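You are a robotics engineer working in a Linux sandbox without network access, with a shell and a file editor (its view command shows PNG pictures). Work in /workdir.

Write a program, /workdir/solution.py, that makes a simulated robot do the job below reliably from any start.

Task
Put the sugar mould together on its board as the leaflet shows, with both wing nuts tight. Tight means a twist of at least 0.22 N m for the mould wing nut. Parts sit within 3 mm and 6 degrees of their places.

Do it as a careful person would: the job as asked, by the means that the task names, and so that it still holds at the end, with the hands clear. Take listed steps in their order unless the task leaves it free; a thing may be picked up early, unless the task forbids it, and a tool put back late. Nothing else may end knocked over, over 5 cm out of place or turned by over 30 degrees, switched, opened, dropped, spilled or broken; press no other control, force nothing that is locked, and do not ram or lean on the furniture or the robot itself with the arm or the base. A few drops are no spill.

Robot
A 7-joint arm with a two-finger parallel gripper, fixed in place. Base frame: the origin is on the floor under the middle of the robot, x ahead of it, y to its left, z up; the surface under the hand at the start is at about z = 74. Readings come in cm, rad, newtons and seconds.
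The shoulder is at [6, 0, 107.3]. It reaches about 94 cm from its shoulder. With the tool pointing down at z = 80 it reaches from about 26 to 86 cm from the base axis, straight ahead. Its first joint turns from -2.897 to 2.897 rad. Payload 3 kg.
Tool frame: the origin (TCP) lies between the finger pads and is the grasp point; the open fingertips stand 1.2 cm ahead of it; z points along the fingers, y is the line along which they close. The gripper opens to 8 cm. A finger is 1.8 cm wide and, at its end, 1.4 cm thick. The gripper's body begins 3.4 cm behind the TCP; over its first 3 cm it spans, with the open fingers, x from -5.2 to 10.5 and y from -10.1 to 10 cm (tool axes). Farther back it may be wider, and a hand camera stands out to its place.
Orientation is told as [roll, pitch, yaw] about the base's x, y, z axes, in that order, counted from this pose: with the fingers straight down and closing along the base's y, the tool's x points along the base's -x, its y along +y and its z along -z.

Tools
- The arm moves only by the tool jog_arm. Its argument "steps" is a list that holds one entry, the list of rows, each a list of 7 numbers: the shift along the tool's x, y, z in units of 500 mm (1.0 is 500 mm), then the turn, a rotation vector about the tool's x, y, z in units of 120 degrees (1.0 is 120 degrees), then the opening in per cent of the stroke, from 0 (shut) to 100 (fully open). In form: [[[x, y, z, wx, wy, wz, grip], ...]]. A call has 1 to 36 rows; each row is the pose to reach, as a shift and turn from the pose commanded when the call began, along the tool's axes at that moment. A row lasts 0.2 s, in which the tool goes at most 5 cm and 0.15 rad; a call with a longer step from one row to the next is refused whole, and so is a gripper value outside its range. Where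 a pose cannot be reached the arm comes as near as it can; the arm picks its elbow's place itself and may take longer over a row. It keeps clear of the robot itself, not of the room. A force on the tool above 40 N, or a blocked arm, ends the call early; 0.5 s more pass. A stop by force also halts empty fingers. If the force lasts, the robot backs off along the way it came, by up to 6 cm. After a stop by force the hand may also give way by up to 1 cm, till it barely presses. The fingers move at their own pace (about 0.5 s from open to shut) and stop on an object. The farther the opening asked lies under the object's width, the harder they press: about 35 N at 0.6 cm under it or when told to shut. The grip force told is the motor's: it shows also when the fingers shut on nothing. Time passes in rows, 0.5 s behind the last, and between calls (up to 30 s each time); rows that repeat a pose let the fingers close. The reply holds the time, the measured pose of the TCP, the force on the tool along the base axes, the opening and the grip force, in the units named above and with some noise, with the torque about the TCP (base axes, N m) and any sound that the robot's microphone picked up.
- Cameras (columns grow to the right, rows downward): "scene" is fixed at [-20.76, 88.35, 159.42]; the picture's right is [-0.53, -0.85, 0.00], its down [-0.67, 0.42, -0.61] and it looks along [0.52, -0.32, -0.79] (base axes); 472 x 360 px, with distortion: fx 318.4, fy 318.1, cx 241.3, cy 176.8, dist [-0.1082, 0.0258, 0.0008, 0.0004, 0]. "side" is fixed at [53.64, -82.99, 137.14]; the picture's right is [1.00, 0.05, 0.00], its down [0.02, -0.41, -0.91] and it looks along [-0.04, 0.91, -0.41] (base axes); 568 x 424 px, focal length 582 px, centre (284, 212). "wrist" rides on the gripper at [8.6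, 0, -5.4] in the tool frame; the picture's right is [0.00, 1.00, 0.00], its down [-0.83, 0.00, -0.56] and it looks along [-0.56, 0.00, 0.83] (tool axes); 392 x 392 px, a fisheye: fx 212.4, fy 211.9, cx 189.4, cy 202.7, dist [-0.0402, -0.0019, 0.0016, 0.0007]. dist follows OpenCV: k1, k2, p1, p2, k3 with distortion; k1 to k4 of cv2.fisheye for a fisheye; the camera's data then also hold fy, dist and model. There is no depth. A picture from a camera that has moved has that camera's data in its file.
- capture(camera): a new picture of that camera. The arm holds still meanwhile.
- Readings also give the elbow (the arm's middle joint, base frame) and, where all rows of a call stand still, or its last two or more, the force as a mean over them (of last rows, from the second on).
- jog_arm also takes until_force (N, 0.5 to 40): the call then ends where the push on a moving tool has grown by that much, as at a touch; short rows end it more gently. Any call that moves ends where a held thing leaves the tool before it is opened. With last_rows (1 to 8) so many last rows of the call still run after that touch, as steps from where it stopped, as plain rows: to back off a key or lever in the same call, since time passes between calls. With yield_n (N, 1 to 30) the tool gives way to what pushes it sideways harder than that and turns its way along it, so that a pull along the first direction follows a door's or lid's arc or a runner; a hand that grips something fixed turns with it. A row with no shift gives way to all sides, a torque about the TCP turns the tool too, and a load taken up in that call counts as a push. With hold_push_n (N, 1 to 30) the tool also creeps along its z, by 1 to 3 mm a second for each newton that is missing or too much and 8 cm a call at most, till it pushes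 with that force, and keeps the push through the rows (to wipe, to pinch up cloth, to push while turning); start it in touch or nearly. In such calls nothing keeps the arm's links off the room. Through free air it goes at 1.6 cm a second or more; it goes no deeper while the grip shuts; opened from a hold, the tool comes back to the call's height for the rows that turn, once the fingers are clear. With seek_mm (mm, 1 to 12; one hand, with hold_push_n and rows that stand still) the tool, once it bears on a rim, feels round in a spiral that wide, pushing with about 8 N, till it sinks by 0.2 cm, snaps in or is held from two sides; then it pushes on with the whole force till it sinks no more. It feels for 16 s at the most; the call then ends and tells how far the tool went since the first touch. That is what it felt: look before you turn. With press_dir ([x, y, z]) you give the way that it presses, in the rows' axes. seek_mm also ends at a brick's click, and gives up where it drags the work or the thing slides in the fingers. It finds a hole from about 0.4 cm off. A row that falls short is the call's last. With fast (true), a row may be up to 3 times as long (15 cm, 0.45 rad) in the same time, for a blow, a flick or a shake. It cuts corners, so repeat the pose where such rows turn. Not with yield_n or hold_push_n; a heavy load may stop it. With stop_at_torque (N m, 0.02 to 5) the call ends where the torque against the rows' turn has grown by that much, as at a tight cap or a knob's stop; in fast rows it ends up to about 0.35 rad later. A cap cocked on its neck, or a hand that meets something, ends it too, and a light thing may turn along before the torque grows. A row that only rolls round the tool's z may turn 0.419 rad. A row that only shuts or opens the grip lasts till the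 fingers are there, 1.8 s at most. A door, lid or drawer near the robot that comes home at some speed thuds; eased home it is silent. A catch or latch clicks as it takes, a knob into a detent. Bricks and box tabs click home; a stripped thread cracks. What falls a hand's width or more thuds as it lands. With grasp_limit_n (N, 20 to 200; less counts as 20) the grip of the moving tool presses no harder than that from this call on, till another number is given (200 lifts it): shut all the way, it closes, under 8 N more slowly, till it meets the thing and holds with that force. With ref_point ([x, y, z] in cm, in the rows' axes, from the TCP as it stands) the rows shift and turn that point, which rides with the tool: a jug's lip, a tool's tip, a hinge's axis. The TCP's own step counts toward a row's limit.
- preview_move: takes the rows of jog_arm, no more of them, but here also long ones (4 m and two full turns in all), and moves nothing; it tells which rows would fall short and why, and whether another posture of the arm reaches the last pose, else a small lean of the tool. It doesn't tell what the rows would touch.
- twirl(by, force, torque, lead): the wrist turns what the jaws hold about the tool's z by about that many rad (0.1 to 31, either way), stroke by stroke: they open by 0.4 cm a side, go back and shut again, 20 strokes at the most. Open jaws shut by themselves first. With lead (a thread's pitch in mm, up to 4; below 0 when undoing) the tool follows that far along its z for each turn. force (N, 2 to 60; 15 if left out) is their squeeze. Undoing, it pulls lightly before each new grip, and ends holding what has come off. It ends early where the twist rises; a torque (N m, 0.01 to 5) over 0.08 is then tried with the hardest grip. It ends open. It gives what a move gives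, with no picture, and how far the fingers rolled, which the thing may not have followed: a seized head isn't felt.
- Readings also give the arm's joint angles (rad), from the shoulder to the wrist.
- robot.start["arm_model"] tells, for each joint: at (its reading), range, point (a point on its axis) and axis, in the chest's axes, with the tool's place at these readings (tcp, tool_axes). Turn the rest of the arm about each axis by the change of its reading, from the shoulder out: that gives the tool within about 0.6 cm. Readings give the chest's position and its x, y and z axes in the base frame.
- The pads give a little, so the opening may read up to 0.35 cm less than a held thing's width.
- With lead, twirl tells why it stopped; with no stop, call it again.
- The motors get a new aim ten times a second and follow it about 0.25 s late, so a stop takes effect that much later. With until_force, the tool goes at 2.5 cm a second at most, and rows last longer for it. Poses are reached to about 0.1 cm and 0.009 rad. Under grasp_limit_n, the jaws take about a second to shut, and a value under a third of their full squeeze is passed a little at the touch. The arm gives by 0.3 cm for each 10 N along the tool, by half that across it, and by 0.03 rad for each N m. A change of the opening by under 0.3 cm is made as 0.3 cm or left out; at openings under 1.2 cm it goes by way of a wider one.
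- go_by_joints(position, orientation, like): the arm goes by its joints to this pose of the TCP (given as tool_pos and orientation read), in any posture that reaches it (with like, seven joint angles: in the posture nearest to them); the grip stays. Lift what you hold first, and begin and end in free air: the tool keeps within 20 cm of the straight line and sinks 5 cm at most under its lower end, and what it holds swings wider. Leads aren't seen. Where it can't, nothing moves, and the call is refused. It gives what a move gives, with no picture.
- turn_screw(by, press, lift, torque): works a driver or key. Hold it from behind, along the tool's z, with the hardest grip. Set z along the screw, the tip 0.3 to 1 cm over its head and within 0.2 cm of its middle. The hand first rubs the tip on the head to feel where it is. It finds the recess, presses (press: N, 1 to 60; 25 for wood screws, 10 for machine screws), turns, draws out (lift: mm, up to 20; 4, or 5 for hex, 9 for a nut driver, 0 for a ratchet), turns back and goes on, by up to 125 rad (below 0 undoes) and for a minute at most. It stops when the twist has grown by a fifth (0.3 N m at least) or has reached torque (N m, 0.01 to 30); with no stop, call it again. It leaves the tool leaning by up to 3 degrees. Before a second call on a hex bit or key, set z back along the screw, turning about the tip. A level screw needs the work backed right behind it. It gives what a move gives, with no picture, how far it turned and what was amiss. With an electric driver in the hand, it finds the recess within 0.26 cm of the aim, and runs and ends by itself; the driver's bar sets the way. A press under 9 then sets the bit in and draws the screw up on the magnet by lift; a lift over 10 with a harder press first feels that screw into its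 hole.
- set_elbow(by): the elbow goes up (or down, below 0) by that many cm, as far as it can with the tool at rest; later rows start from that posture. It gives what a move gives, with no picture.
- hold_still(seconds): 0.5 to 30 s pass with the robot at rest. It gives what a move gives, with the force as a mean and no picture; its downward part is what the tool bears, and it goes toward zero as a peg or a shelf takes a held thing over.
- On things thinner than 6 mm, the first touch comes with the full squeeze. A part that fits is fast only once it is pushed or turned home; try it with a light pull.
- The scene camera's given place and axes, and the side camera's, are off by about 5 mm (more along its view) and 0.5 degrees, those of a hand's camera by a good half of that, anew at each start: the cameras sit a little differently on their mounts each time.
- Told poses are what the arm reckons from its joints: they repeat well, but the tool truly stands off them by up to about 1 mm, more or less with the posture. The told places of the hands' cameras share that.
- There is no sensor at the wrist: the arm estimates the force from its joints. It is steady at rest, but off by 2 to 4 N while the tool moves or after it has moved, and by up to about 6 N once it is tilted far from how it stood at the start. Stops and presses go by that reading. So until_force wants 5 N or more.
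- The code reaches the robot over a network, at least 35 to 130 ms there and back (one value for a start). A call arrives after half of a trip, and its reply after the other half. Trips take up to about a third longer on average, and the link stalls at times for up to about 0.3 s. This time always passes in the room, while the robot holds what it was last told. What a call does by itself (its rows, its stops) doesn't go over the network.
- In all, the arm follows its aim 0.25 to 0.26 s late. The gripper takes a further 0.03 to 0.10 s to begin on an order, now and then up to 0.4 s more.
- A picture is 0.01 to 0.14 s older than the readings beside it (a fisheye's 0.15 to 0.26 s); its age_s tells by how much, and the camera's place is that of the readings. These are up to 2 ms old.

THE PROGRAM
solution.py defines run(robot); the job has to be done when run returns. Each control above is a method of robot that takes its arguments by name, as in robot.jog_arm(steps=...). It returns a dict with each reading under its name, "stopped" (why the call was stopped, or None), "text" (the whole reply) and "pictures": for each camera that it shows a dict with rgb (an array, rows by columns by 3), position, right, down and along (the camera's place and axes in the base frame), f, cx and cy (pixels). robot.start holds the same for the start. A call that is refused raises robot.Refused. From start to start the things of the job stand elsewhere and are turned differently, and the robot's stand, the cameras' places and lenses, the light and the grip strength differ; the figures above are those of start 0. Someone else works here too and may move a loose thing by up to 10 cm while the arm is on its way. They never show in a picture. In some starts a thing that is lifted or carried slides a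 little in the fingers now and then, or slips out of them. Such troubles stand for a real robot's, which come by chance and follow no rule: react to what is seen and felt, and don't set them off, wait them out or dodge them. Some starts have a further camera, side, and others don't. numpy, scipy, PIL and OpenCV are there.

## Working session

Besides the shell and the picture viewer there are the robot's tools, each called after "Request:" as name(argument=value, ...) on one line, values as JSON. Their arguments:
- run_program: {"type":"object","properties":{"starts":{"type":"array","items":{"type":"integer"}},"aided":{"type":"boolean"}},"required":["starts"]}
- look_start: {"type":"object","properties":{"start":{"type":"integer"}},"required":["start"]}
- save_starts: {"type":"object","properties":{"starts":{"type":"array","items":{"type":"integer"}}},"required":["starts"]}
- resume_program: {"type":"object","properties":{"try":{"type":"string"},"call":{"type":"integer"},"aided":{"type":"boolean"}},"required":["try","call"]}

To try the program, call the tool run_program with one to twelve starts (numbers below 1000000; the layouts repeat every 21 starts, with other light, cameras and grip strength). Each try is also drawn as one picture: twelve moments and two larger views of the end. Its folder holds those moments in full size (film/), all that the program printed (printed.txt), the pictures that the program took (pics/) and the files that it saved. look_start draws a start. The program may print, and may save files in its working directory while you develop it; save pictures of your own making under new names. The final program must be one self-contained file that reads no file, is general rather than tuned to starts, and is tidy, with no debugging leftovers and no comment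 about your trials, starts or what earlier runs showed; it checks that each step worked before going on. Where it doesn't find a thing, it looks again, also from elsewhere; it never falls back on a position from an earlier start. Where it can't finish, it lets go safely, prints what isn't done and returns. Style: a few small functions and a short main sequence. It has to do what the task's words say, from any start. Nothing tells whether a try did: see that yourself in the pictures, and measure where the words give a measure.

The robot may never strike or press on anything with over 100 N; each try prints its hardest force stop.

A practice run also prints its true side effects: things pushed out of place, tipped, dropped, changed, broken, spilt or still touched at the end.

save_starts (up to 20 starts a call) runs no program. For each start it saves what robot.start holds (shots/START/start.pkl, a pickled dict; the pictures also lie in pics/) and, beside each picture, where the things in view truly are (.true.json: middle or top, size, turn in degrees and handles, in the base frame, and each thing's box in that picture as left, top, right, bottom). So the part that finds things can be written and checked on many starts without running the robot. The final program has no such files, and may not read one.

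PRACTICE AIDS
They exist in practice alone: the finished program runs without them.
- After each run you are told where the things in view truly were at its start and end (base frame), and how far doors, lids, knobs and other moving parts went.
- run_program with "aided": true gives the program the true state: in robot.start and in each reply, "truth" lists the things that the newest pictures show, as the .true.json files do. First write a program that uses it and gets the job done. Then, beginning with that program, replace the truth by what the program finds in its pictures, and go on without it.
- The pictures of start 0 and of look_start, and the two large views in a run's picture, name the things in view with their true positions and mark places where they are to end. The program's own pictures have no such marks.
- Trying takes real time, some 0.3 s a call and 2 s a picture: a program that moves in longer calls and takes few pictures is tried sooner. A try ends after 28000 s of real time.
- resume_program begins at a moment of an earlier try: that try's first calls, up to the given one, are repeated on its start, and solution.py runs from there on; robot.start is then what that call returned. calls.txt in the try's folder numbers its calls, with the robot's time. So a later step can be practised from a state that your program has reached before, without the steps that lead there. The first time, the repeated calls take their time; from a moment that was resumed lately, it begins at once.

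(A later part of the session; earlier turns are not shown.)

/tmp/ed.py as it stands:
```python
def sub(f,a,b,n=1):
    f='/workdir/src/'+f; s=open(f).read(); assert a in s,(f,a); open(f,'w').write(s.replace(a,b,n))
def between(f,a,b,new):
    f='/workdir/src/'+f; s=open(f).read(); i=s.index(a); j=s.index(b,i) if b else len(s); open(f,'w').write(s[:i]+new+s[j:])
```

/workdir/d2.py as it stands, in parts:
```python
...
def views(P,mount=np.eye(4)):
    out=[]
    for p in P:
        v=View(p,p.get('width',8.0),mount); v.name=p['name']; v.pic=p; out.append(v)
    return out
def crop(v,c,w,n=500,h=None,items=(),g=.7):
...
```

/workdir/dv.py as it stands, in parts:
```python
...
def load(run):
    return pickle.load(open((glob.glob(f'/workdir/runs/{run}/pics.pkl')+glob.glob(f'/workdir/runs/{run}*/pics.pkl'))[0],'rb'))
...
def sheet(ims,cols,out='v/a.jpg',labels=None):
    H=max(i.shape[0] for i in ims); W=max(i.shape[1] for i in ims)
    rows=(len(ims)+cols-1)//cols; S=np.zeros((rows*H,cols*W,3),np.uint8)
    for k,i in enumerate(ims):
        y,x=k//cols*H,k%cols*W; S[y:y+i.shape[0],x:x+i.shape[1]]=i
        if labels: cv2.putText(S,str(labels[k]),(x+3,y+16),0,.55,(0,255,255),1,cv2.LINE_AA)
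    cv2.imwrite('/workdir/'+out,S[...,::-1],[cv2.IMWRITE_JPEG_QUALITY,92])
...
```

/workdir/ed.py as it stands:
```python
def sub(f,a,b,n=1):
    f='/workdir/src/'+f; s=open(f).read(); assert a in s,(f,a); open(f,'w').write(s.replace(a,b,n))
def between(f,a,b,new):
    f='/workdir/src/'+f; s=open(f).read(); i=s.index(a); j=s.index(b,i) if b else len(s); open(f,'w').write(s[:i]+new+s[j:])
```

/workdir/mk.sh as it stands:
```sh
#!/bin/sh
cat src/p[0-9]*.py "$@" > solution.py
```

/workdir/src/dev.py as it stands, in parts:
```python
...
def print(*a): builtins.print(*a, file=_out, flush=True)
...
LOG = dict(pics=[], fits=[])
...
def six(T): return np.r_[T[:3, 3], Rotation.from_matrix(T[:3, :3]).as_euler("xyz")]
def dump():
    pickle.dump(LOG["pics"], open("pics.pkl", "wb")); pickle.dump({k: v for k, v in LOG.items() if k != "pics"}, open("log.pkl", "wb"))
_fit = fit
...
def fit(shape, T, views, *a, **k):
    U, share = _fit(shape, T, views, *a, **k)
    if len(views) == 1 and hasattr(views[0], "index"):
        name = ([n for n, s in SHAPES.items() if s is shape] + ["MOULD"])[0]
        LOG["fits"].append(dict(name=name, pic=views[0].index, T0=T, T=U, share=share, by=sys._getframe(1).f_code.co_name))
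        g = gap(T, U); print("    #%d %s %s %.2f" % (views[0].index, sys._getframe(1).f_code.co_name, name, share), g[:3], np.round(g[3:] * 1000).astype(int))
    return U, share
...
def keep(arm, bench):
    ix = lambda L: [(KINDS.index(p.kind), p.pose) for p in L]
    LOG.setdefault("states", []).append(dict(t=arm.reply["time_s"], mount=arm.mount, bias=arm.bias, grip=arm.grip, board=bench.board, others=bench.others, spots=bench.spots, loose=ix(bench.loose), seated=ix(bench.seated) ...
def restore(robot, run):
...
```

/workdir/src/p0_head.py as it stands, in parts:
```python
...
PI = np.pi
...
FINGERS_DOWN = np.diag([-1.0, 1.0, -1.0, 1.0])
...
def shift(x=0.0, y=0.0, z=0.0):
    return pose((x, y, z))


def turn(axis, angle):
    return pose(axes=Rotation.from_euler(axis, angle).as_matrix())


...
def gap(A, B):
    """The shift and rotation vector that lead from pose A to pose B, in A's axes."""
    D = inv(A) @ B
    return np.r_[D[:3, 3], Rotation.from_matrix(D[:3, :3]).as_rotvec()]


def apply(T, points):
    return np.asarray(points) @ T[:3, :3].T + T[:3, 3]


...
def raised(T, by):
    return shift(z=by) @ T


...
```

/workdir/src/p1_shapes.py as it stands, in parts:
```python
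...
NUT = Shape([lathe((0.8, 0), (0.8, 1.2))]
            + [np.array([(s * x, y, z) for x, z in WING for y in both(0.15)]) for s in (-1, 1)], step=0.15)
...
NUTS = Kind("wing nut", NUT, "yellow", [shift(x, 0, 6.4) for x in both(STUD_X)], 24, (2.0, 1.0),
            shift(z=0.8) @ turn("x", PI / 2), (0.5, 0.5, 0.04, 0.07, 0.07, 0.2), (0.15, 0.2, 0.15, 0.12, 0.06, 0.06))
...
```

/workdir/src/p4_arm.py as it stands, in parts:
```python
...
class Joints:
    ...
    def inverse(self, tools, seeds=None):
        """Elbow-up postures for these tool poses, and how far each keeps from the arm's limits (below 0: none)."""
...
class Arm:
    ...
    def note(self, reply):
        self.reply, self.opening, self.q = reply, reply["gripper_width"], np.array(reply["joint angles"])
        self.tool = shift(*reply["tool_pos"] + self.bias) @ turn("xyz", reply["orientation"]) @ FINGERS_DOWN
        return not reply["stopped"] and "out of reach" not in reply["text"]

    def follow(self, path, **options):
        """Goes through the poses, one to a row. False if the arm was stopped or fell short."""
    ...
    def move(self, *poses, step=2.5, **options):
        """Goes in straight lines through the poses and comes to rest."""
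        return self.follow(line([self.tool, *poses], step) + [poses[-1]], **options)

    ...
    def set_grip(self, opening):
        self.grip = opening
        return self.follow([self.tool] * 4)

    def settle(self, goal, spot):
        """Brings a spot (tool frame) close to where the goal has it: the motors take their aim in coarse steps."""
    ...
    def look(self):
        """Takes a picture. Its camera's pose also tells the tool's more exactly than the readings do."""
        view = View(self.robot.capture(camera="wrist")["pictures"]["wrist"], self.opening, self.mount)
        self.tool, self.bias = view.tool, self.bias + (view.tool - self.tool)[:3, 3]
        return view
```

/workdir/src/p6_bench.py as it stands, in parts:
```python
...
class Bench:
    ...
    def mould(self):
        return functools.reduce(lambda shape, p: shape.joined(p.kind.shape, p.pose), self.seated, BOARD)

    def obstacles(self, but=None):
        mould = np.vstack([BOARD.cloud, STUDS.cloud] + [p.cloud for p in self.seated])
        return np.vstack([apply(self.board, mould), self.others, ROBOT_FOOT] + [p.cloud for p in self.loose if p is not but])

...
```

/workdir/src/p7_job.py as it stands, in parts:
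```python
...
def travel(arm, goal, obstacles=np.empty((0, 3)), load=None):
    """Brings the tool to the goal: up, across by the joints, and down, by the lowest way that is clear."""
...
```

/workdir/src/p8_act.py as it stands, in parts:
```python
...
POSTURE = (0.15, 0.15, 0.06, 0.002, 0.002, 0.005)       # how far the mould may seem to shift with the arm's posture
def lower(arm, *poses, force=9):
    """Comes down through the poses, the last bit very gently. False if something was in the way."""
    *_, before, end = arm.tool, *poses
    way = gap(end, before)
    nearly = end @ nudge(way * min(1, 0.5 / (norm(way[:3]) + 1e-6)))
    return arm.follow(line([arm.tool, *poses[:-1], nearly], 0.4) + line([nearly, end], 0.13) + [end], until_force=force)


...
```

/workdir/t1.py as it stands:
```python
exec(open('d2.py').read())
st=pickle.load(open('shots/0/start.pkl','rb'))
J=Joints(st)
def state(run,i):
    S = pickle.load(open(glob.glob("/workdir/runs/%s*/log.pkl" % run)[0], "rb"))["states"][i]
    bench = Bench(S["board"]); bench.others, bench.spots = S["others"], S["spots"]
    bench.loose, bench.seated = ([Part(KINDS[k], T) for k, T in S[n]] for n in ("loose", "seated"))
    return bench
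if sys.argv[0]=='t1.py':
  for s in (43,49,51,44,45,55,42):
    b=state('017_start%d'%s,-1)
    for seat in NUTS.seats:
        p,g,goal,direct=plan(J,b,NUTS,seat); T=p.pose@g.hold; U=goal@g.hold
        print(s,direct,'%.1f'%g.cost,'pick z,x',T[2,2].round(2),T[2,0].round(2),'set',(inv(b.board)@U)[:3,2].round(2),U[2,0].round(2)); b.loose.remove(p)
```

```bash
cd /workdir && python - <<'E'
exec(open('/workdir/ed.py').read())
between('x7.py',"        for i in range(20):","        keep(arm","""        for i in range(4):
            arm.set_grip(0); T0=arm.tool; print('grip',arm.opening,arm.reply['contact_force'],arm.reply['moment'])
            for j in range(8):
                ok=arm.follow([arm.tool@turn('z',a) for a in (PI/24,PI/12,PI/8,PI/8,PI/8)],hold_push_n=6)
                print(i,ok,arm.opening,'h %.2f'%(arm.tool[2,3]-c[2]-1.65),gap(T0,arm.tool)*(1,1,1,100,100,1),arm.reply['contact_force'],arm.reply['moment'],'q7 %.2f'%arm.q[6])
                if abs(arm.reply['moment'][2])>.7: ok=False; break
            arm.look()
            if not ok: break
            arm.set_grip(5.2); z=arm.tool[2,3]; arm.look()
            back=tool.copy(); back[2,3]=z
            arm.follow([back@turn('z',a) for a in np.arange(7,-1,-1)*PI/8]+[back])
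""")
E
sh mk.sh src/dev.py src/x7.py
```

```text
(no output)
```

Request:
resume_program(try="022_start43", call=566)

```text
start 43: the program crashed; ended at 909 s after 62 calls; force stops 0; side effects: none; picture: runs/026_start43/film.png
truly, at the start (base frame, cm): side rail middle [10.8, 64.5, 75.6], turned 47.0 degrees; end block middle [74.3, 51.3, 75.4], turned -120.0 degrees; long comb middle [0.0, 76.3, 75.8], turned 30.0 degrees; red clamp bar middle [11.5, 45.3, 75.0], turned 39.0 degrees; side rail middle [8.1, 68.8, 75.6], turned 44.0 degrees; end block middle [55.5, 33.9, 75.4], turned -45.0 degrees; long comb middle [2.0, 72.8, 75.8], turned 30.0 degrees; red clamp bar middle [26.5, 28.6, 75.0], turned -143.0 degrees; cross slat middle [42.9, 22.4, 75.8], turned -45.0 degrees; cross slat middle [66.5, 7.3, 75.4], turned 164.0 degrees; cross slat middle [48.6, 16.8, 75.8], turned -45.0 degrees; cross slat middle [51.4, 13.9, 75.8], turned -45.0 degrees; cross slat middle [43.2, 29.2, 75.4], turned -34.0 degrees; yellow locking peg middle [43.7, 6.7, 74.7], turned 48.0 degrees; yellow locking peg middle [63.6, 48.5, 74.7], turned 133.0 degrees; yellow locking peg middle [77.7, 16.2, 74.7], turned -14.0 degrees
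truly, at the end (base frame, cm): side rail middle [37.0, 54.1, 77.6], turned 135.0 degrees; end block middle [41.0, 39.0, 77.8], turned 135.0 degrees; long comb middle [33.2, 50.2, 77.8], turned 135.0 degrees; red clamp bar middle [22.1, 58.0, 79.4], turned 135.0 degrees; side rail middle [25.8, 42.9, 77.6], turned -45.0 degrees; end block middle [21.9, 58.0, 77.8], turned -46.0 degrees; long comb middle [29.7, 46.8, 77.8], turned -45.0 degrees; red clamp bar middle [40.9, 38.9, 79.4], turned -45.0 degrees; cross slat middle [34.4, 45.6, 77.8], turned -45.0 degrees; cross slat middle [25.5, 54.5, 77.8], turned -45.0 degrees; cross slat middle [31.4, 48.5, 77.8], turned 135.0 degrees; cross slat middle [28.5, 51.5, 77.8], turned 135.0 degrees; cross slat middle [37.4, 42.6, 77.8], turned -45.0 degrees; yellow locking peg middle [32.6, 58.6, 77.9], turned 112.0 degrees; yellow locking peg middle [21.4, 47.4, 77.9], turned 88.0 degrees; yellow locking peg middle [41.5, 49.6, 77.9], turned 75.0 degrees
Traceback (most recent call last):
  File "solution.py", line 1111, in run
    arm.follow([back@turn('z',a) for a in np.arange(7,-1,-1)*PI/8]+[back])
    ~~~~~~~~~~^^^^^^^^^^^^^^^^^^^^^^^^^^^^^^^^^^^^^^^^^^^^^^^^^^^^^^^^^^^^
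  File "solution.py", line 577, in follow
    if not self.note(self.robot.jog_arm(steps=[np.array(rows).tolist()], **options)):
                     ~~~~~~~~~~~~~~~~~~^^^^^^^^^^^^^^^^^^^^^^^^^^^^^^^^^^^^^^^^^^^^
Refused: row 1 steps farther than a row can; nothing moved
```

```bash
cd /workdir && cut -c1-200 runs/026_start43/log.txt | tail -n +6
```

```text
    #1 locate_mould MOULD 0.63 [-0.06 -0.04  0.01] [-1 -1 -3]
calls 7
grip 4.06 [0.0, 0.2, 0.6] [-0.1, -0.17, -0.08]
0 True 4.06 h 0.91 [-0.   -0.01  0.01  0.08  0.19  0.39] [-1.1, -2.0, 5.0] [-0.03, 0.05, 0.05] q7 -1.21
0 True 4.06 h 0.91 [ 0.01 -0.01  0.01  0.23  0.2   0.78] [-1.0, -1.5, 6.4] [-0.15, 0.04, 0.02] q7 -0.85
0 True 4.06 h 0.89 [ 0.01 -0.02  0.03 -0.    0.18  1.17] [-0.3, -1.4, 5.5] [-0.01, -0.11, -0.01] q7 -0.50
0 True 4.06 h 0.89 [ 0.02 -0.03  0.03  0.31  0.31  1.57] [0.6, -2.4, 6.5] [-0.06, 0.03, 0.0] q7 -0.14
0 True 4.06 h 0.88 [ 0.04 -0.02  0.04  0.06  0.49  1.96] [-0.7, -2.4, 7.1] [-0.21, -0.26, 0.06] q7 0.21
0 True 4.06 h 0.87 [ 0.05 -0.02  0.05  0.34  0.54  2.35] [-1.4, -2.4, 7.6] [-0.25, 0.04, 0.07] q7 0.57
0 True 4.06 h 0.85 [ 0.04 -0.01  0.07  0.41  0.69  2.75] [0.0, -1.8, 6.5] [-0.09, -0.04, -0.06] q7 0.93
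0 True 4.06 h 0.84 [ 0.04 -0.    0.08  0.31  0.47  3.14] [-1.7, -2.0, 6.0] [-0.08, -0.2, 0.07] q7 1.27
grip 4.06 [-3.1, -1.4, -0.8] [0.02, -0.15, -0.17]
1 True 4.06 h 0.61 [-0.   -0.04  0.01  0.08  0.19  0.39] [-0.4, -2.6, 5.9] [-0.02, 0.11, -0.17] q7 -1.15
1 True 4.06 h 0.60 [ 0.02 -0.07  0.02  0.08  0.03  0.78] [-1.0, -1.6, 5.5] [-0.24, -0.01, -0.08] q7 -0.79
1 True 4.06 h 0.56 [ 0.05 -0.08  0.06  0.06  0.09  1.17] [0.1, -3.6, 7.0] [0.14, 0.15, -0.17] q7 -0.44
1 True 4.06 h 0.55 [ 0.08 -0.09  0.07  0.16  0.47  1.56] [1.6, -1.1, 4.0] [-0.37, 0.06, -0.01] q7 -0.09
1 True 4.06 h 0.56 [ 0.1  -0.08  0.06  0.13  0.16  1.96] [0.9, -3.8, 5.3] [0.04, 0.0, -0.02] q7 0.27
1 True 4.06 h 0.55 [ 0.14 -0.06  0.07  0.03  0.12  2.35] [0.3, -1.5, 4.8] [-0.31, 0.01, 0.16] q7 0.61
1 True 4.06 h 0.54 [ 0.15 -0.04  0.08  0.36  0.41  2.74] [-0.3, -4.2, 5.1] [-0.06, -0.11, 0.0] q7 0.97
1 True 4.06 h 0.53 [ 0.16 -0.02  0.09 -0.47  0.47  3.14] [-0.1, -3.2, 6.7] [-0.15, 0.01, 0.12] q7 1.32
grip 4.06 [-0.4, 0.9, 0.1] [0.0, 0.04, -0.01]
2 True 4.06 h 0.27 [ 0.01 -0.07  0.01 -0.04 -0.28  0.4 ] [0.8, -0.7, 5.9] [-0.36, 0.25, -0.06] q7 -1.10
2 True 4.06 h 0.26 [ 0.05 -0.14  0.02  0.19 -0.46  0.79] [1.9, 0.8, 5.7] [-0.04, 0.14, -0.05] q7 -0.75
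2 True 4.06 h 0.24 [ 0.1  -0.14  0.04 -0.12 -0.41  1.18] [2.3, 1.4, 5.5] [-0.14, 0.03, 0.02] q7 -0.40
2 True 4.06 h 0.24 [ 0.2  -0.19  0.04  0.16 -0.79  1.57] [3.0, 1.5, 5.5] [-0.37, -0.05, 0.15] q7 -0.05
2 True 4.06 h 0.23 [ 0.23 -0.17  0.05  0.3  -0.85  1.97] [5.5, 0.9, 5.8] [-0.15, -0.2, -0.21] q7 0.31
2 True 4.06 h 0.22 [ 0.28 -0.13  0.06  0.35 -0.81  2.36] [4.3, -1.6, 6.1] [-0.03, -0.04, 0.01] q7 0.66
2 True 4.06 h 0.22 [ 0.33 -0.09  0.06 -0.28 -0.6   2.75] [5.1, -3.3, 7.5] [-0.22, 0.19, -0.02] q7 1.01
2 True 4.06 h 0.21 [ 0.33 -0.01  0.07  0.31  0.47 -3.14] [5.8, -3.7, 7.6] [-0.1, 0.33, -0.13] q7 1.36
grip 4.09 [1.1, 0.6, 0.2] [-0.26, 0.06, 0.01]
3 True 4.06 h -0.07 [ 0.04 -0.14  0.04 -0.24  0.24  0.39] [0.7, -0.3, 6.5] [-0.12, 0.08, 0.02] q7 -1.05
3 True 4.06 h -0.07 [ 0.12 -0.25  0.04  0.23  0.14  0.78] [3.3, 3.9, 4.6] [-0.32, 0.03, -0.03] q7 -0.71
3 True 4.06 h -0.09 [ 0.23 -0.37  0.06  0.21  0.12  1.17] [5.3, 6.4, 7.4] [-0.17, -0.01, -0.01] q7 -0.36
3 True 4.06 h -0.11 [ 0.39 -0.39  0.08  0.16  0.16  1.57] [9.1, 5.0, 7.2] [-0.23, 0.14, 0.18] q7 -0.00
3 True 4.06 h -0.10 [ 0.53 -0.34  0.07  0.07  0.07  1.97] [11.9, 4.8, 5.6] [-0.09, 0.1, 0.02] q7 0.34
3 True 4.06 h -0.16 [ 0.64 -0.27  0.13 -0.33  0.33  2.36] [13.0, 0.1, 7.7] [-0.1, 0.09, 0.15] q7 0.69
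3 True 4.03 h -0.15 [ 0.72 -0.12  0.12 -0.05  0.28  2.75] [13.4, -2.2, 6.3] [-0.19, 0.12, 0.12] q7 1.04
3 True 4.03 h -0.18 [ 0.77  0.02  0.15 -0.   -0.   -3.14] [11.8, -4.6, 6.1] [-0.27, 0.21, 0.11] q7 1.39
```

```bash
cd /workdir && cat > t2.py <<'E'
exec(open('t1.py').read())
P=load(sys.argv[1]); b=state('017_start43',-1); V=views(P,P[0]['mount']); ims=[]; print(len(P))
for i in range(len(P)):
    v=V[i]; board,sh=fit(b.mould(),b.board,[v],POSTURE,(.3,.15,.06,.04))
    S=board@NUTS.seats[0]; S0=b.board@NUTS.seats[0]; print(i,P[i]['width'],'%.2f'%sh,(v.tool-S)[:3,3],(v.tool-S0)[:3,3],six(v.tool)[3:])
    if i>1: ims+=[crop(v,apply(S,(0,0,1.5)),8,300)]
sheet(ims,4)
E
python t2.py 026
```

```text
11
0 5.45 0.67 [-0.148  0.021  5.585] [-0.159  0.118  5.585] [-3.138  0.    -2.046]
1 5.45 0.63 [ 0.005 -0.03   4.485] [-0.036  0.025  4.484] [ 3.139 -0.002 -0.286]
2 5.45 0.62 [0.027 0.015 2.561] [-0.025  0.07   2.57 ] [-3.138 -0.    -0.278]
3 4.06 0.65 [-0.02   0.009  2.479] [0.002 0.016 2.53 ] [3.14  0.001 2.868]
4 5.15 0.64 [-0.012  0.015  2.48 ] [0.003 0.01  2.528] [3.14  0.001 2.868]
5 4.06 0.64 [ 0.032 -0.021  2.135] [0.081 0.028 2.183] [ 3.139 -0.003  2.859]
6 5.15 0.63 [ 0.046 -0.015  2.139] [0.081 0.029 2.192] [ 3.139 -0.004  2.859]
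7 4.06 0.65 [ 0.11  -0.024  1.802] [0.134 0.002 1.868] [3.14  0.002 2.854]
8 5.15 0.65 [ 0.111 -0.027  1.805] [0.141 0.001 1.874] [3.14  0.001 2.853]
9 4.03 0.64 [ 0.302 -0.078  1.414] [ 0.339 -0.054  1.48 ] [3.14  0.002 2.859]
10 5.25 0.65 [ 0.311 -0.082  1.416] [ 0.356 -0.055  1.484] [3.141 0.001 2.86 ]
```

View /workdir/v/a.jpg

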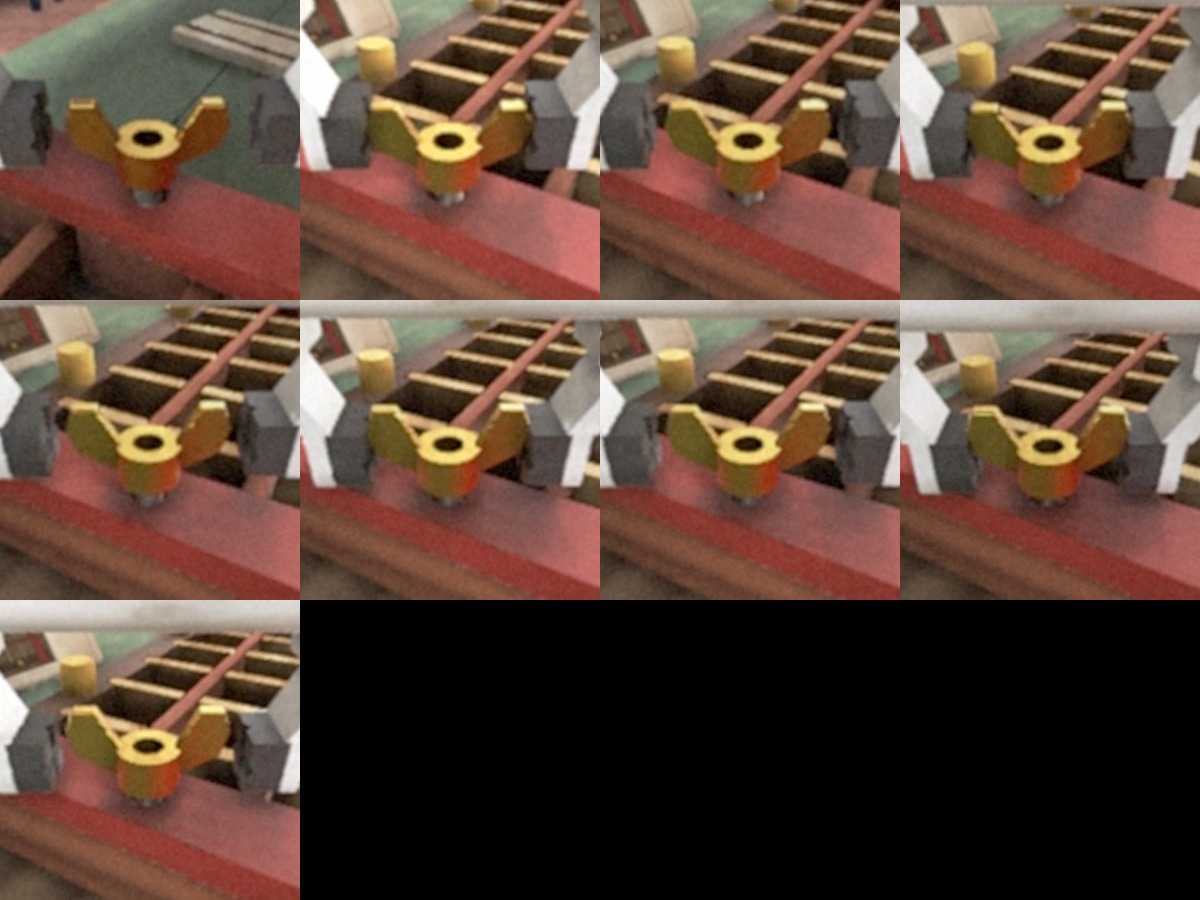

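```bash
cd /workdir && python - <<'E'
exec(open('/workdir/ed.py').read())
between('x7.py',"        for i in range(4):","        keep(arm","""        h=.9
        for i in range(20):
            arm.set_grip(0); T0=arm.tool; m0=arm.reply['moment'][2]
            n=9 if h>.3 else 18
            ok=arm.follow([T0@shift(z=.1*a/PI)@turn('z',a) for a in np.arange(1,n+1)*PI/n],stop_at_torque=.45)
            print(i,ok,arm.opening,'h %.2f'%(arm.tool[2,3]-c[2]-1.65),gap(T0,arm.tool)*(1,1,1,100,100,1),arm.reply['contact_force'],m0,arm.reply['moment'],'q7 %.2f'%arm.q[6],LOG['calls'],arm.reply['time_s'])
            if not ok or i%4==0: arm.look()
            if not ok: break
            arm.set_grip(5.2); h-=.0625
            arm.follow([arm.tool@turn('z',-a) for a in np.arange(1,9)*PI/8])
            arm.settle(raised(tool,max(h,0)-.9),(0,0,0))
        keep(arm,bench); print('calls',LOG['calls'])
        for j in range(25):
            ok=arm.follow([arm.tool@turn('z',.04)]*3); m=arm.reply['moment'][2]; arm.note(robot.hold_still(seconds=.5))
            print(j,ok,arm.opening,gap(T0,arm.tool)*(1,1,1,100,100,1),arm.reply['contact_force'],m,arm.reply['moment'])
            if j%8==0: arm.look()
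""")
E
sh mk.sh src/dev.py src/x7.py
```

```text
(no output)
```

Request:
resume_program(try="022_start43", call=566)

```text
start 43: the program ran to its end; ended at 1060 s after 187 calls; force stops 0; side effects: mould nut0 is still touched; picture: runs/027_start43/film.png
truly, at the start (base frame, cm): side rail middle [10.8, 64.5, 75.6], turned 47.0 degrees; end block middle [74.3, 51.3, 75.4], turned -120.0 degrees; long comb middle [0.0, 76.3, 75.8], turned 30.0 degrees; red clamp bar middle [11.5, 45.3, 75.0], turned 39.0 degrees; side rail middle [8.1, 68.8, 75.6], turned 44.0 degrees; end block middle [55.5, 33.9, 75.4], turned -45.0 degrees; long comb middle [2.0, 72.8, 75.8], turned 30.0 degrees; red clamp bar middle [26.5, 28.6, 75.0], turned -143.0 degrees; cross slat middle [42.9, 22.4, 75.8], turned -45.0 degrees; cross slat middle [66.5, 7.3, 75.4], turned 164.0 degrees; cross slat middle [48.6, 16.8, 75.8], turned -45.0 degrees; cross slat middle [51.4, 13.9, 75.8], turned -45.0 degrees; cross slat middle [43.2, 29.2, 75.4], turned -34.0 degrees; yellow locking peg middle [43.7, 6.7, 74.7], turned 48.0 degrees; yellow locking peg middle [63.6, 48.5, 74.7], turned 133.0 degrees; yellow locking peg middle [77.7, 16.2, 74.7], turned -14.0 degrees
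truly, at the end (base frame, cm): side rail middle [37.0, 54.0, 77.6], turned 135.0 degrees; end block middle [40.9, 39.0, 77.8], turned 135.0 degrees; long comb middle [33.1, 50.1, 77.8], turned 135.0 degrees; red clamp bar middle [22.0, 57.8, 79.4], turned 135.0 degrees; side rail middle [25.8, 42.8, 77.6], turned -45.0 degrees; end block middle [21.8, 57.8, 77.8], turned -45.0 degrees; long comb middle [29.6, 46.7, 77.8], turned -45.0 degrees; red clamp bar middle [40.9, 38.9, 79.4], turned -45.0 degrees; cross slat middle [34.4, 45.5, 77.8], turned -45.0 degrees; cross slat middle [25.4, 54.3, 77.8], turned -45.0 degrees; cross slat middle [31.4, 48.4, 77.8], turned 135.0 degrees; cross slat middle [28.4, 51.4, 77.8], turned 135.0 degrees; cross slat middle [37.4, 42.5, 77.8], turned -45.0 degrees; yellow locking peg middle [32.5, 58.4, 77.9], turned 112.0 degrees; yellow locking peg middle [21.4, 47.3, 77.9], turned 89.0 degrees; yellow locking peg middle [41.4, 49.6, 77.9], turned 76.0 degrees
```

```bash
cd /workdir && cut -c1-200 runs/027_start43/log.txt | tail -n +6
```

```text
    #1 locate_mould MOULD 0.64 [-0.04 -0.05  0.04] [-1 -1 -3]
calls 9
0 True 4.06 h 0.83 [ 0.12  0.01  0.08 -0.   -1.1  -3.14] [1.3, -2.4, 3.8] -0.02 [-0.38, 0.27, -0.01] q7 1.23 11 843.5
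1 True 4.06 h 0.78 [ 0.14  0.    0.05 -0.16  0.01 -3.13] [2.1, 0.9, 0.5] -0.05 [-0.07, 0.07, 0.12] q7 1.23 17 853.2
2 True 4.06 h 0.72 [ 0.07 -0.    0.06 -0.63  0.47 -3.14] [-2.2, -0.4, 3.6] -0.04 [0.21, -0.05, 0.0] q7 1.24 31 870.6
3 True 4.06 h 0.64 [ 0.05  0.02  0.06  0.    0.78 -3.14] [-0.7, 0.8, 3.4] -0.07 [-0.01, -0.16, 0.0] q7 1.24 38 881.3
4 True 4.06 h 0.56 [-0.01  0.    0.05 -0.31 -1.1  -3.14] [-1.6, -1.3, 0.2] -0.08 [-0.19, 0.08, -0.07] q7 1.24 51 897.9
5 True 4.06 h 0.53 [ 0.1  -0.02  0.08 -0.47 -0.63 -3.14] [3.0, 0.9, -0.1] -0.17 [-0.09, -0.02, 0.05] q7 1.23 61 911.6
6 True 4.06 h 0.38 [ 0.09  0.04  0.09  0.94 -0.   -3.14] [4.1, 1.7, 0.3] -0.21 [0.05, 0.13, 0.06] q7 1.24 73 927.6
7 True 4.06 h 0.42 [ 0.09  0.01  0.08  0.31  0.31 -3.14] [2.4, 2.5, -0.5] 0.04 [-0.23, -0.31, 0.1] q7 1.23 81 939.0
8 True 4.06 h 0.35 [ 0.14  0.02  0.07 -0.   -0.   -3.14] [1.7, 1.4, -0.8] -0.01 [-0.16, -0.14, -0.04] q7 1.23 92 953.6
9 True 4.06 h 0.27 [ 0.04 -0.    0.06 -1.1  -0.31 -3.13] [3.3, 1.9, -0.8] 0.16 [-0.09, 0.05, 0.0] q7 1.23 104 969.0
10 True 4.06 h 0.18 [ 0.04  0.04  0.07  0.47 -0.31 -3.14] [-0.5, 0.9, 0.2] -0.02 [-0.02, 0.06, -0.13] q7 1.22 110 980.2
11 True 4.06 h 0.10 [0.02 0.03 0.08 0.63 0.63 3.14] [1.4, -0.3, 1.0] 0.05 [-0.34, 0.06, -0.01] q7 1.24 117 992.6
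    !! t=1004.1 stopped in row 5: the torque grew by the amount asked; the commanded p [] [2.2, 4.3, -0.2] 4.06
12 False 4.06 h 0.19 [-0.04 -0.02 -0.01  0.1  -0.4   0.5 ] [2.2, 4.3, -0.2] -0.03 [-0.23, 0.31, -0.29] q7 -1.12 126 1004.1
calls 126
0 True 4.06 [-0.05 -0.02  0.01  0.12 -0.4   0.52] [-1.6, -2.1, 3.7] 0.3 [-0.32, -0.12, 0.19]
1 True 4.06 [-0.02 -0.03  0.02  0.14 -0.42  0.56] [1.6, 2.4, 2.2] 0.41 [-0.48, 0.52, -0.02]
2 True 4.06 [-0.05 -0.02  0.02  0.17 -0.44  0.61] [-1.1, 3.2, -0.1] 0.1 [0.03, -0.31, -0.04]
3 True 4.06 [-0.07 -0.02  0.01  0.19 -0.45  0.64] [0.9, 4.3, 1.0] 0.35 [-0.59, 0.41, -0.07]
4 True 4.03 [-0.07 -0.02  0.    0.03 -0.54  0.69] [0.7, 1.8, -0.4] 0.14 [0.05, -0.24, 0.02]
5 True 4.03 [-0.03 -0.    0.02 -0.04 -0.59  0.72] [0.9, 2.4, 0.0] 0.31 [-0.15, -0.14, -0.05]
6 True 4.03 [-0.03 -0.    0.01 -0.28 -0.5   0.77] [-0.4, 1.8, -0.6] 0.08 [-0.1, -0.35, -0.1]
7 True 3.99 [-0.04 -0.01  0.   -0.01 -0.31  0.81] [-0.8, -1.4, 1.0] 0.1 [-0.45, 0.12, -0.02]
8 True 3.96 [-0.05 -0.03  0.02 -0.13 -0.28  0.85] [-1.1, -0.2, 3.7] 0.0 [-0.06, -0.36, -0.14]
9 True 3.93 [-0.04 -0.02  0.01 -0.43 -0.35  0.89] [-1.3, -2.3, 2.5] -0.1 [-0.22, 0.05, -0.16]
10 True 3.89 [-0.05 -0.03 -0.01 -0.32 -0.33  0.93] [-0.5, 0.0, 1.4] -0.2 [-0.33, 0.17, -0.25]
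11 True 3.83 [-0.02 -0.01  0.02 -0.25 -0.45  0.97] [0.0, 0.3, 5.3] -0.27 [-0.32, 0.16, -0.31]
12 True 3.76 [-0.02  0.   -0.   -0.29 -0.15  1.02] [-1.3, 0.9, 0.9] -0.36 [-0.27, 0.07, -0.29]
13 True 1.49 [-0.16 -0.06 -0.01 -0.31 -0.55  1.05] [-3.1, 3.0, 0.3] -0.3 [-0.2, -0.1, -0.11]
14 True 1.49 [-0.16 -0.07 -0.01  0.36 -0.43  1.09] [-1.7, 4.1, 0.5] -0.02 [-0.19, -0.17, -0.05]
15 True 1.49 [-0.15 -0.06 -0.01  0.43 -0.92  1.12] [-2.2, 4.5, 1.9] -0.04 [-0.29, -0.14, -0.07]
16 True 1.49 [-0.13 -0.07 -0.01  0.17 -0.49  1.16] [-1.9, 4.0, 0.4] -0.06 [-0.15, -0.13, -0.08]
17 True 1.49 [-0.14 -0.09 -0.01  0.37 -0.78  1.21] [-3.1, 4.3, 0.2] -0.15 [-0.11, -0.19, -0.18]
18 True 1.49 [-0.13 -0.09 -0.   -0.21 -0.31  1.25] [-2.1, 3.1, 0.0] -0.03 [-0.06, -0.1, -0.07]
19 True 1.49 [-0.13 -0.11  0.01  0.11 -0.39  1.29] [-1.8, 5.1, -1.1] 0.03 [-0.24, -0.06, -0.01]
20 True 1.49 [-0.12 -0.11  0.01  0.17 -0.64  1.32] [-2.6, 2.3, -0.7] 0.05 [0.05, -0.14, 0.06]
21 True 1.49 [-0.11 -0.11  0.01  0.35 -0.68  1.36] [-1.3, 2.9, 0.2] 0.06 [0.09, -0.1, 0.06]
22 True 1.49 [-0.09 -0.1   0.01  0.16 -0.45  1.41] [-0.6, 3.3, 1.0] 0.17 [-0.01, -0.16, 0.1]
23 True 1.49 [-0.09 -0.1   0.01  0.56 -0.58  1.44] [0.1, 4.2, 0.1] 0.06 [0.02, -0.15, 0.06]
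24 True 1.49 [-0.08 -0.09 -0.    0.89 -0.61  1.48] [0.6, 4.3, -0.6] 0.0 [0.04, -0.11, 0.01]
```

```bash
cd /workdir && cat > t2.py <<'E'
exec(open('t1.py').read())
P=load(sys.argv[1]); b=state('017_start43',-1); V=views(P,P[0]['mount']); ims=[]; print(len(P))
for i in map(int,sys.argv[2:]):
    v=V[i]; board,sh=fit(b.mould(),b.board,[v],(.3,.3,.06,.002,.002,.03),(.5,.3,.15,.06,.04))
    S=board@NUTS.seats[0]; y=six(inv(S)@v.tool)[5]+PI/2
    T,s=max([fit(NUT,raised(S,h)@turn('z',y+a),[v],(.03,.03,.3,.01,.01,.2),(.3,.15,.06,.04)) for a in (0,.3,.6,.9) for h in (.1,.6)],key=lambda r:r[1])
    print(i,P[i]['width'],'%.2f'%sh,six(inv(b.board)@board)[[0,1,5]],'nut',six(inv(S)@T)[[0,1,2,5]],'%.2f'%s,'tool',six(inv(S)@v.tool)[[0,1,2,5]]+(0,0,0,PI/2))
    ims+=[crop(v,apply(S,(0,0,1.2)),6.5,260,items=[(NUT,T)])]
sheet(ims,5)
E
python t2.py 027 2 3 4 5 6 7 8 9 10
```

```text
11
2 5.45 0.64 [-0.053 -0.022 -0.003] nut [ 0.017 -0.013  0.751  2.096] 0.58 tool [-0.011 -0.004  2.574  2.075]
3 4.06 0.62 [-0.001 -0.25  -0.02 ] nut [-0.004  0.004  0.65  -1.026] 0.61 tool [ 0.013  0.006  2.496 -1.049]
4 4.06 0.65 [-0.009 -0.122 -0.014] nut [-0.005  0.003  0.404 -1.053] 0.67 tool [-0.058 -0.044  2.153 -1.052]
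5 4.06 0.66 [-0.009 -0.01  -0.001] nut [-0.005  0.006  0.156 -1.085] 0.62 tool [ 0.025  0.022  1.952 -1.066]
6 4.06 0.60 [-0.115 -0.013 -0.001] nut [ 0.003 -0.018 -0.028  1.574] 0.59 tool [0.038 0.014 1.8   1.577]
7 4.06 0.60 [-0.081 -0.064 -0.004] nut [ 0.002 -0.016 -0.036  1.55 ] 0.55 tool [0.041 0.026 1.801 1.555]
8 3.96 0.62 [-0.101 -0.051 -0.004] nut [-0.    -0.007 -0.027  1.495] 0.54 tool [0.028 0.021 1.824 1.228]
9 1.49 0.63 [-0.081 -0.137 -0.001] nut [0.005 0.004 0.546 1.124] 0.66 tool [-0.108  0.155  1.858  0.91 ]
10 1.49 0.63 [-0.061 -0.074  0.001] nut [ 0.002 -0.001 -0.023  0.871] 0.56 tool [-0.054  0.133  1.866  0.589]
```

View /workdir/v/a.jpg

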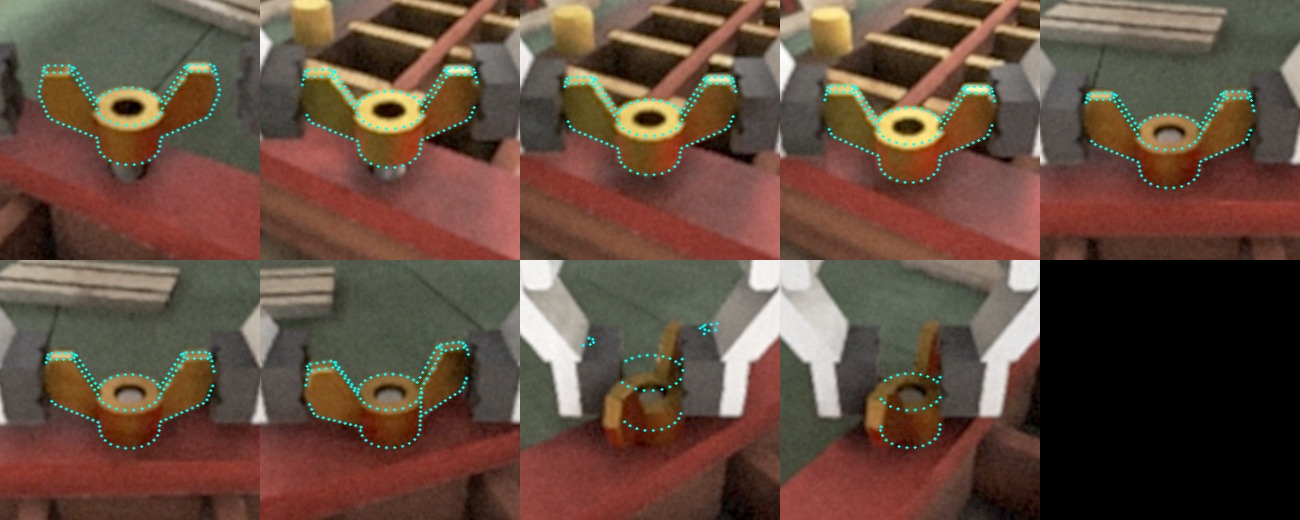

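```bash
cd /workdir
cat > src/x7.py <<'E'


def sight(arm,bench,seat,h,yaw):
    v=arm.look(); board,sh=_fit(bench.mould(),bench.board,[v],(.3,.3,.06,.002,.002,.03),(.5,.3,.15,.06,.04))
    T,s=_fit(NUT,board@raised(seat,h)@turn('z',yaw),[v],(.03,.03,.2,.01,.01,.2),(.5,.3,.15,.06,.04)); n=six(inv(board@seat)@T)
    print('     board',six(inv(bench.board)@board)[[0,1,5]]*(1,1,100),'nut h %.2f yaw %.3f share %.2f'%(n[2],n[5],s)); return board,n[2],n[5]


def run(robot):
    try:
        arm,bench=restore(robot,'022')
        seat=NUTS.seats[0]; board,h,yaw=sight(arm,bench,seat,.8,2.096)
        def at(h,yaw): return board@raised(seat,h+1.65)@turn('z',yaw)@FINGERS_DOWN
        q,m=arm.joints.inverse([at(h,yaw+k*PI) for k in (0,1)]); print(q,m)
        yaw+=PI*np.argmin(abs(q[:,6]+1.8))
        arm.grip=5.4; travel(arm,at(h+2,yaw),bench.obstacles()); board,h,yaw=sight(arm,bench,seat,h,yaw)
        arm.settle(at(h+1,yaw),(0,0,0)); lower(arm,raised(arm.tool,-1)); print('calls',LOG['calls'])
        for i in range(20):
            arm.set_grip(2.2); T0=arm.tool; n=10 if h>.15 else 30
            ok=arm.follow([T0@turn('z',a) for a in np.arange(1,n+1)*(PI+.7)/n],stop_at_torque=.45)
            print(i,ok,arm.opening,arm.reply['finger_force'],gap(T0,arm.tool),arm.reply['contact_force'],arm.reply['moment'],'q7 %.2f'%arm.q[6],LOG['calls'],arm.reply['time_s'])
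            if not ok: break
            arm.set_grip(5.4)
            arm.follow([arm.tool@turn('z',-a) for a in np.arange(1,11)*(PI+.7)/10])
            board,h,yaw=sight(arm,bench,seat,h-.06,yaw)
            arm.move(at(max(h-.03,0),yaw))
        keep(arm,bench); print('calls',LOG['calls'])
        for j in range(22):
            yaw=six(inv(board@seat)@arm.tool@FINGERS_DOWN)[5]+.75
            if j%3==0: board,h,yaw=sight(arm,bench,seat,0,yaw)
            ok=arm.follow([arm.tool@turn('z',.04)]*3)
            print(j,ok,arm.opening,arm.reply['finger_force'],gap(T0,arm.tool)[[0,1,2,5]],arm.reply['contact_force'],arm.reply['moment'][2])
    finally: dump()
E
sh mk.sh src/dev.py src/x7.py
```

```text
(no output)
```

Request:
resume_program(try="022_start43", call=566)

```text
start 43: the program ran to its end; ended at 999 s after 115 calls; force stops 0; side effects: mould nut0 is still touched; picture: runs/028_start43/film.png
truly, at the start (base frame, cm): side rail middle [10.8, 64.5, 75.6], turned 47.0 degrees; end block middle [74.3, 51.3, 75.4], turned -120.0 degrees; long comb middle [0.0, 76.3, 75.8], turned 30.0 degrees; red clamp bar middle [11.5, 45.3, 75.0], turned 39.0 degrees; side rail middle [8.1, 68.8, 75.6], turned 44.0 degrees; end block middle [55.5, 33.9, 75.4], turned -45.0 degrees; long comb middle [2.0, 72.8, 75.8], turned 30.0 degrees; red clamp bar middle [26.5, 28.6, 75.0], turned -143.0 degrees; cross slat middle [42.9, 22.4, 75.8], turned -45.0 degrees; cross slat middle [66.5, 7.3, 75.4], turned 164.0 degrees; cross slat middle [48.6, 16.8, 75.8], turned -45.0 degrees; cross slat middle [51.4, 13.9, 75.8], turned -45.0 degrees; cross slat middle [43.2, 29.2, 75.4], turned -34.0 degrees; yellow locking peg middle [43.7, 6.7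, 74.7], turned 48.0 degrees; yellow locking peg middle [63.6, 48.5, 74.7], turned 133.0 degrees; yellow locking peg middle [77.7, 16.2, 74.7], turned -14.0 degrees
truly, at the end (base frame, cm): side rail middle [37.1, 54.1, 77.6], turned 135.0 degrees; end block middle [41.0, 39.0, 77.8], turned 135.0 degrees; long comb middle [33.2, 50.2, 77.8], turned 135.0 degrees; red clamp bar middle [22.1, 58.0, 79.4], turned 135.0 degrees; side rail middle [25.8, 42.9, 77.6], turned -45.0 degrees; end block middle [22.0, 58.0, 77.8], turned -46.0 degrees; long comb middle [29.7, 46.8, 77.8], turned -45.0 degrees; red clamp bar middle [41.0, 38.8, 79.4], turned -45.0 degrees; cross slat middle [34.4, 45.5, 77.8], turned -45.0 degrees; cross slat middle [25.5, 54.5, 77.8], turned -45.0 degrees; cross slat middle [31.5, 48.5, 77.8], turned 135.0 degrees; cross slat middle [28.5, 51.5, 77.8], turned 135.0 degrees; cross slat middle [37.4, 42.6, 77.8], turned -45.0 degrees; yellow locking peg middle [32.6, 58.5, 77.9], turned 112.0 degrees; yellow locking peg middle [21.4, 47.3, 77.9], turned 88.0 degrees; yellow locking peg middle [41.5, 49.6, 77.9], turned 76.0 degrees
```

```bash
cd /workdir && cut -c1-200 runs/028_start43/log.txt
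```

```text
     board [-0.07  0.03 -0.24] nut h 0.77 yaw 2.078 share 0.48
[[ 1.3   0.52 -0.    2.02 -0.01  0.6   0.02]
 [ 1.3   0.52 -0.    2.02 -0.01  0.6  -3.12]] [1.01 0.52]
     board [ 0.03  0.   -0.22] nut h 0.84 yaw -1.036 share 0.63
calls 9
0 True 2.18 0.1 [-0.04  0.05 -0.05 -0.   -0.   -2.44] [-0.7, 0.4, -0.1] [-0.34, -0.15, 0.01] q7 0.29 11 846.0
     board [0.09 0.2  1.9 ] nut h 0.70 yaw -1.133 share 0.47
1 True 2.21 0.3 [-0.06 -0.08  0.01 -0.   -0.01 -2.44] [-2.4, -0.6, 0.0] [-0.01, -0.04, -0.08] q7 0.37 16 856.0
     board [-0.07  0.2   1.62] nut h 0.67 yaw -1.088 share 0.50
2 True 2.21 0.5 [ 0.05 -0.04  0.03 -0.    0.   -2.44] [0.6, -0.1, 0.3] [-0.08, 0.1, 0.23] q7 0.33 21 866.3
     board [0.09 0.27 1.36] nut h 0.62 yaw -1.007 share 0.54
3 True 2.18 0.0 [-0.04  0.01  0.02  0.    0.   -2.44] [-0.8, 0.7, -1.1] [-0.28, -0.25, -0.02] q7 0.25 26 876.4
     board [ 0.04 -0.03 -0.61] nut h 0.55 yaw -1.074 share 0.50
4 True 2.18 0.7 [ 0.    0.    0.02 -0.01  0.   -2.43] [-0.9, 0.7, 0.0] [-0.09, 0.07, 0.09] q7 0.34 31 886.1
     board [0.05 0.29 1.85] nut h 0.47 yaw -1.082 share 0.63
5 True 2.18 0.1 [-0.05 -0.04 -0.   -0.01  0.01 -2.43] [0.8, 0.8, 0.0] [-0.19, 0.25, 0.05] q7 0.31 36 895.6
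     board [-0.08  0.07  0.83] nut h 0.39 yaw -1.100 share 0.51
6 True 2.24 1.0 [-0.08  0.04 -0.04 -0.    0.01 -2.43] [0.6, 0.7, -0.5] [-0.05, -0.03, 0.07] q7 0.34 41 905.2
     board [ 0.06 -0.08 -0.95] nut h 0.34 yaw -1.026 share 0.51
7 True 2.24 0.7 [ 0.02 -0.01  0.02 -0.    0.   -2.44] [-1.5, 1.2, 0.5] [-0.11, 0.14, -0.17] q7 0.27 46 915.8
     board [0.05 0.27 1.92] nut h 0.29 yaw -1.024 share 0.58
8 True 2.18 0.6 [-0.04 -0.   -0.02 -0.    0.01 -2.44] [-2.0, -0.1, -1.3] [0.04, 0.02, 0.02] q7 0.25 51 925.3
     board [0.06 0.25 2.  ] nut h 0.23 yaw -1.056 share 0.53
9 True 2.21 0.8 [ 0.03 -0.01 -0.06  0.    0.   -2.44] [-1.6, 2.2, -0.1] [-0.25, -0.02, -0.03] q7 0.29 56 934.8
     board [ 0.05 -0.12 -1.2 ] nut h 0.16 yaw -1.015 share 0.51
10 True 2.21 0.8 [-0.08 -0.05 -0.01 -0.    0.   -2.43] [-1.9, -0.2, 0.5] [0.04, -0.07, 0.12] q7 0.28 61 944.9
     board [0.12 0.31 1.45] nut h 0.08 yaw -1.030 share 0.61
11 True 2.24 1.5 [-0.1  -0.14  0.02  0.    0.01 -2.44] [-6.4, -0.4, -0.7] [0.0, 0.1, 0.02] q7 0.25 66 958.5
     board [ 0.07 -0.11 -1.18] nut h 0.01 yaw -0.985 share 0.52
    !! t=969.4 stopped in row 13: the torque grew by the amount asked; the commanded  [] [-1.2, 0.8, -1.5] 2.28
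12 False 2.28 16.9 [ 0.09 -0.04 -0.04  0.    0.    1.56] [-1.2, 0.8, -1.5] [0.0, -0.09, 0.49] q7 -1.78 71 969.4
calls 71
     board [-0.03 -0.05 -0.48] nut h -0.00 yaw -1.773 share 0.57
0 True 2.24 16.5 [ 0.07 -0.03 -0.05  1.59] [-0.5, 1.1, -0.2] 0.61
1 True 2.28 16.6 [ 0.07 -0.03 -0.05  1.63] [0.2, 1.4, 0.0] 0.62
2 True 2.28 17.1 [ 0.07 -0.03 -0.05  1.67] [0.1, 0.1, -0.3] 0.64
     board [-0.03 -0.04 -0.52] nut h -0.00 yaw -1.879 share 0.62
3 True 2.28 17.3 [ 0.09 -0.02 -0.03  1.7 ] [3.7, 3.1, -0.9] 0.74
4 True 2.31 18.1 [ 0.09 -0.02 -0.03  1.75] [-0.3, -1.1, 0.5] 0.83
5 True 2.31 18.4 [ 0.09 -0.02 -0.03  1.78] [2.9, 2.7, -1.2] 0.85
     board [-0.04 -0.06 -0.67] nut h -0.00 yaw -1.981 share 0.61
6 True 2.34 19.4 [ 0.08 -0.04 -0.02  1.82] [1.9, -0.8, 0.0] 1.01
7 True 2.38 20.5 [ 0.07 -0.03 -0.02  1.86] [1.6, 3.4, -0.3] 1.0
8 True 2.38 20.7 [ 0.07 -0.03 -0.02  1.9 ] [2.5, 2.5, -1.0] 0.99
     board [-0.04 -0.06 -0.63] nut h -0.01 yaw -2.075 share 0.61
9 True 2.41 19.0 [ 0.07 -0.03 -0.04  1.94] [-0.4, -2.7, 0.6] 1.0
10 True 2.48 20.1 [ 0.07 -0.03 -0.04  1.98] [-0.6, -3.4, 1.5] 1.32
11 True 2.51 19.3 [ 0.07 -0.04 -0.04  2.02] [-0.6, -0.1, -0.6] 0.97
     board [-0.05 -0.06 -0.69] nut h -0.02 yaw -2.177 share 0.62
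12 True 2.54 20.0 [ 0.07 -0.04 -0.03  2.05] [-0.1, -2.0, -0.8] 1.25
13 True 2.57 20.7 [ 0.07 -0.04 -0.03  2.09] [0.3, -0.5, -0.1] 1.34
14 True 2.61 19.7 [ 0.07 -0.05 -0.03  2.13] [2.0, -0.1, -0.9] 1.34
     board [-0.06 -0.08 -0.74] nut h -0.04 yaw -2.257 share 0.71
15 True 2.64 20.8 [ 0.06 -0.05 -0.03  2.17] [1.4, 0.8, -1.9] 1.21
16 True 2.71 19.9 [ 0.06 -0.06 -0.03  2.21] [1.8, -0.1, -1.0] 1.18
17 True 2.71 20.9 [ 0.06 -0.06 -0.03  2.24] [-0.1, -0.4, 0.1] 1.39
     board [-0.06 -0.08 -0.8 ] nut h -0.03 yaw -2.339 share 0.52
18 True 2.77 20.0 [ 0.06 -0.06 -0.02  2.28] [3.0, 0.3, -0.4] 1.41
19 True 2.81 20.2 [ 0.06 -0.06 -0.02  2.32] [3.4, 0.9, 0.1] 1.62
20 True 2.84 19.5 [ 0.06 -0.06 -0.02  2.36] [1.5, -0.2, -0.4] 1.53
     board [-0.08 -0.09 -0.72] nut h -0.02 yaw -2.446 share 0.59
21 True 2.87 31.2 [ 0.06 -0.09 -0.03  2.4 ] [3.9, 0.8, -0.3] 1.71
```

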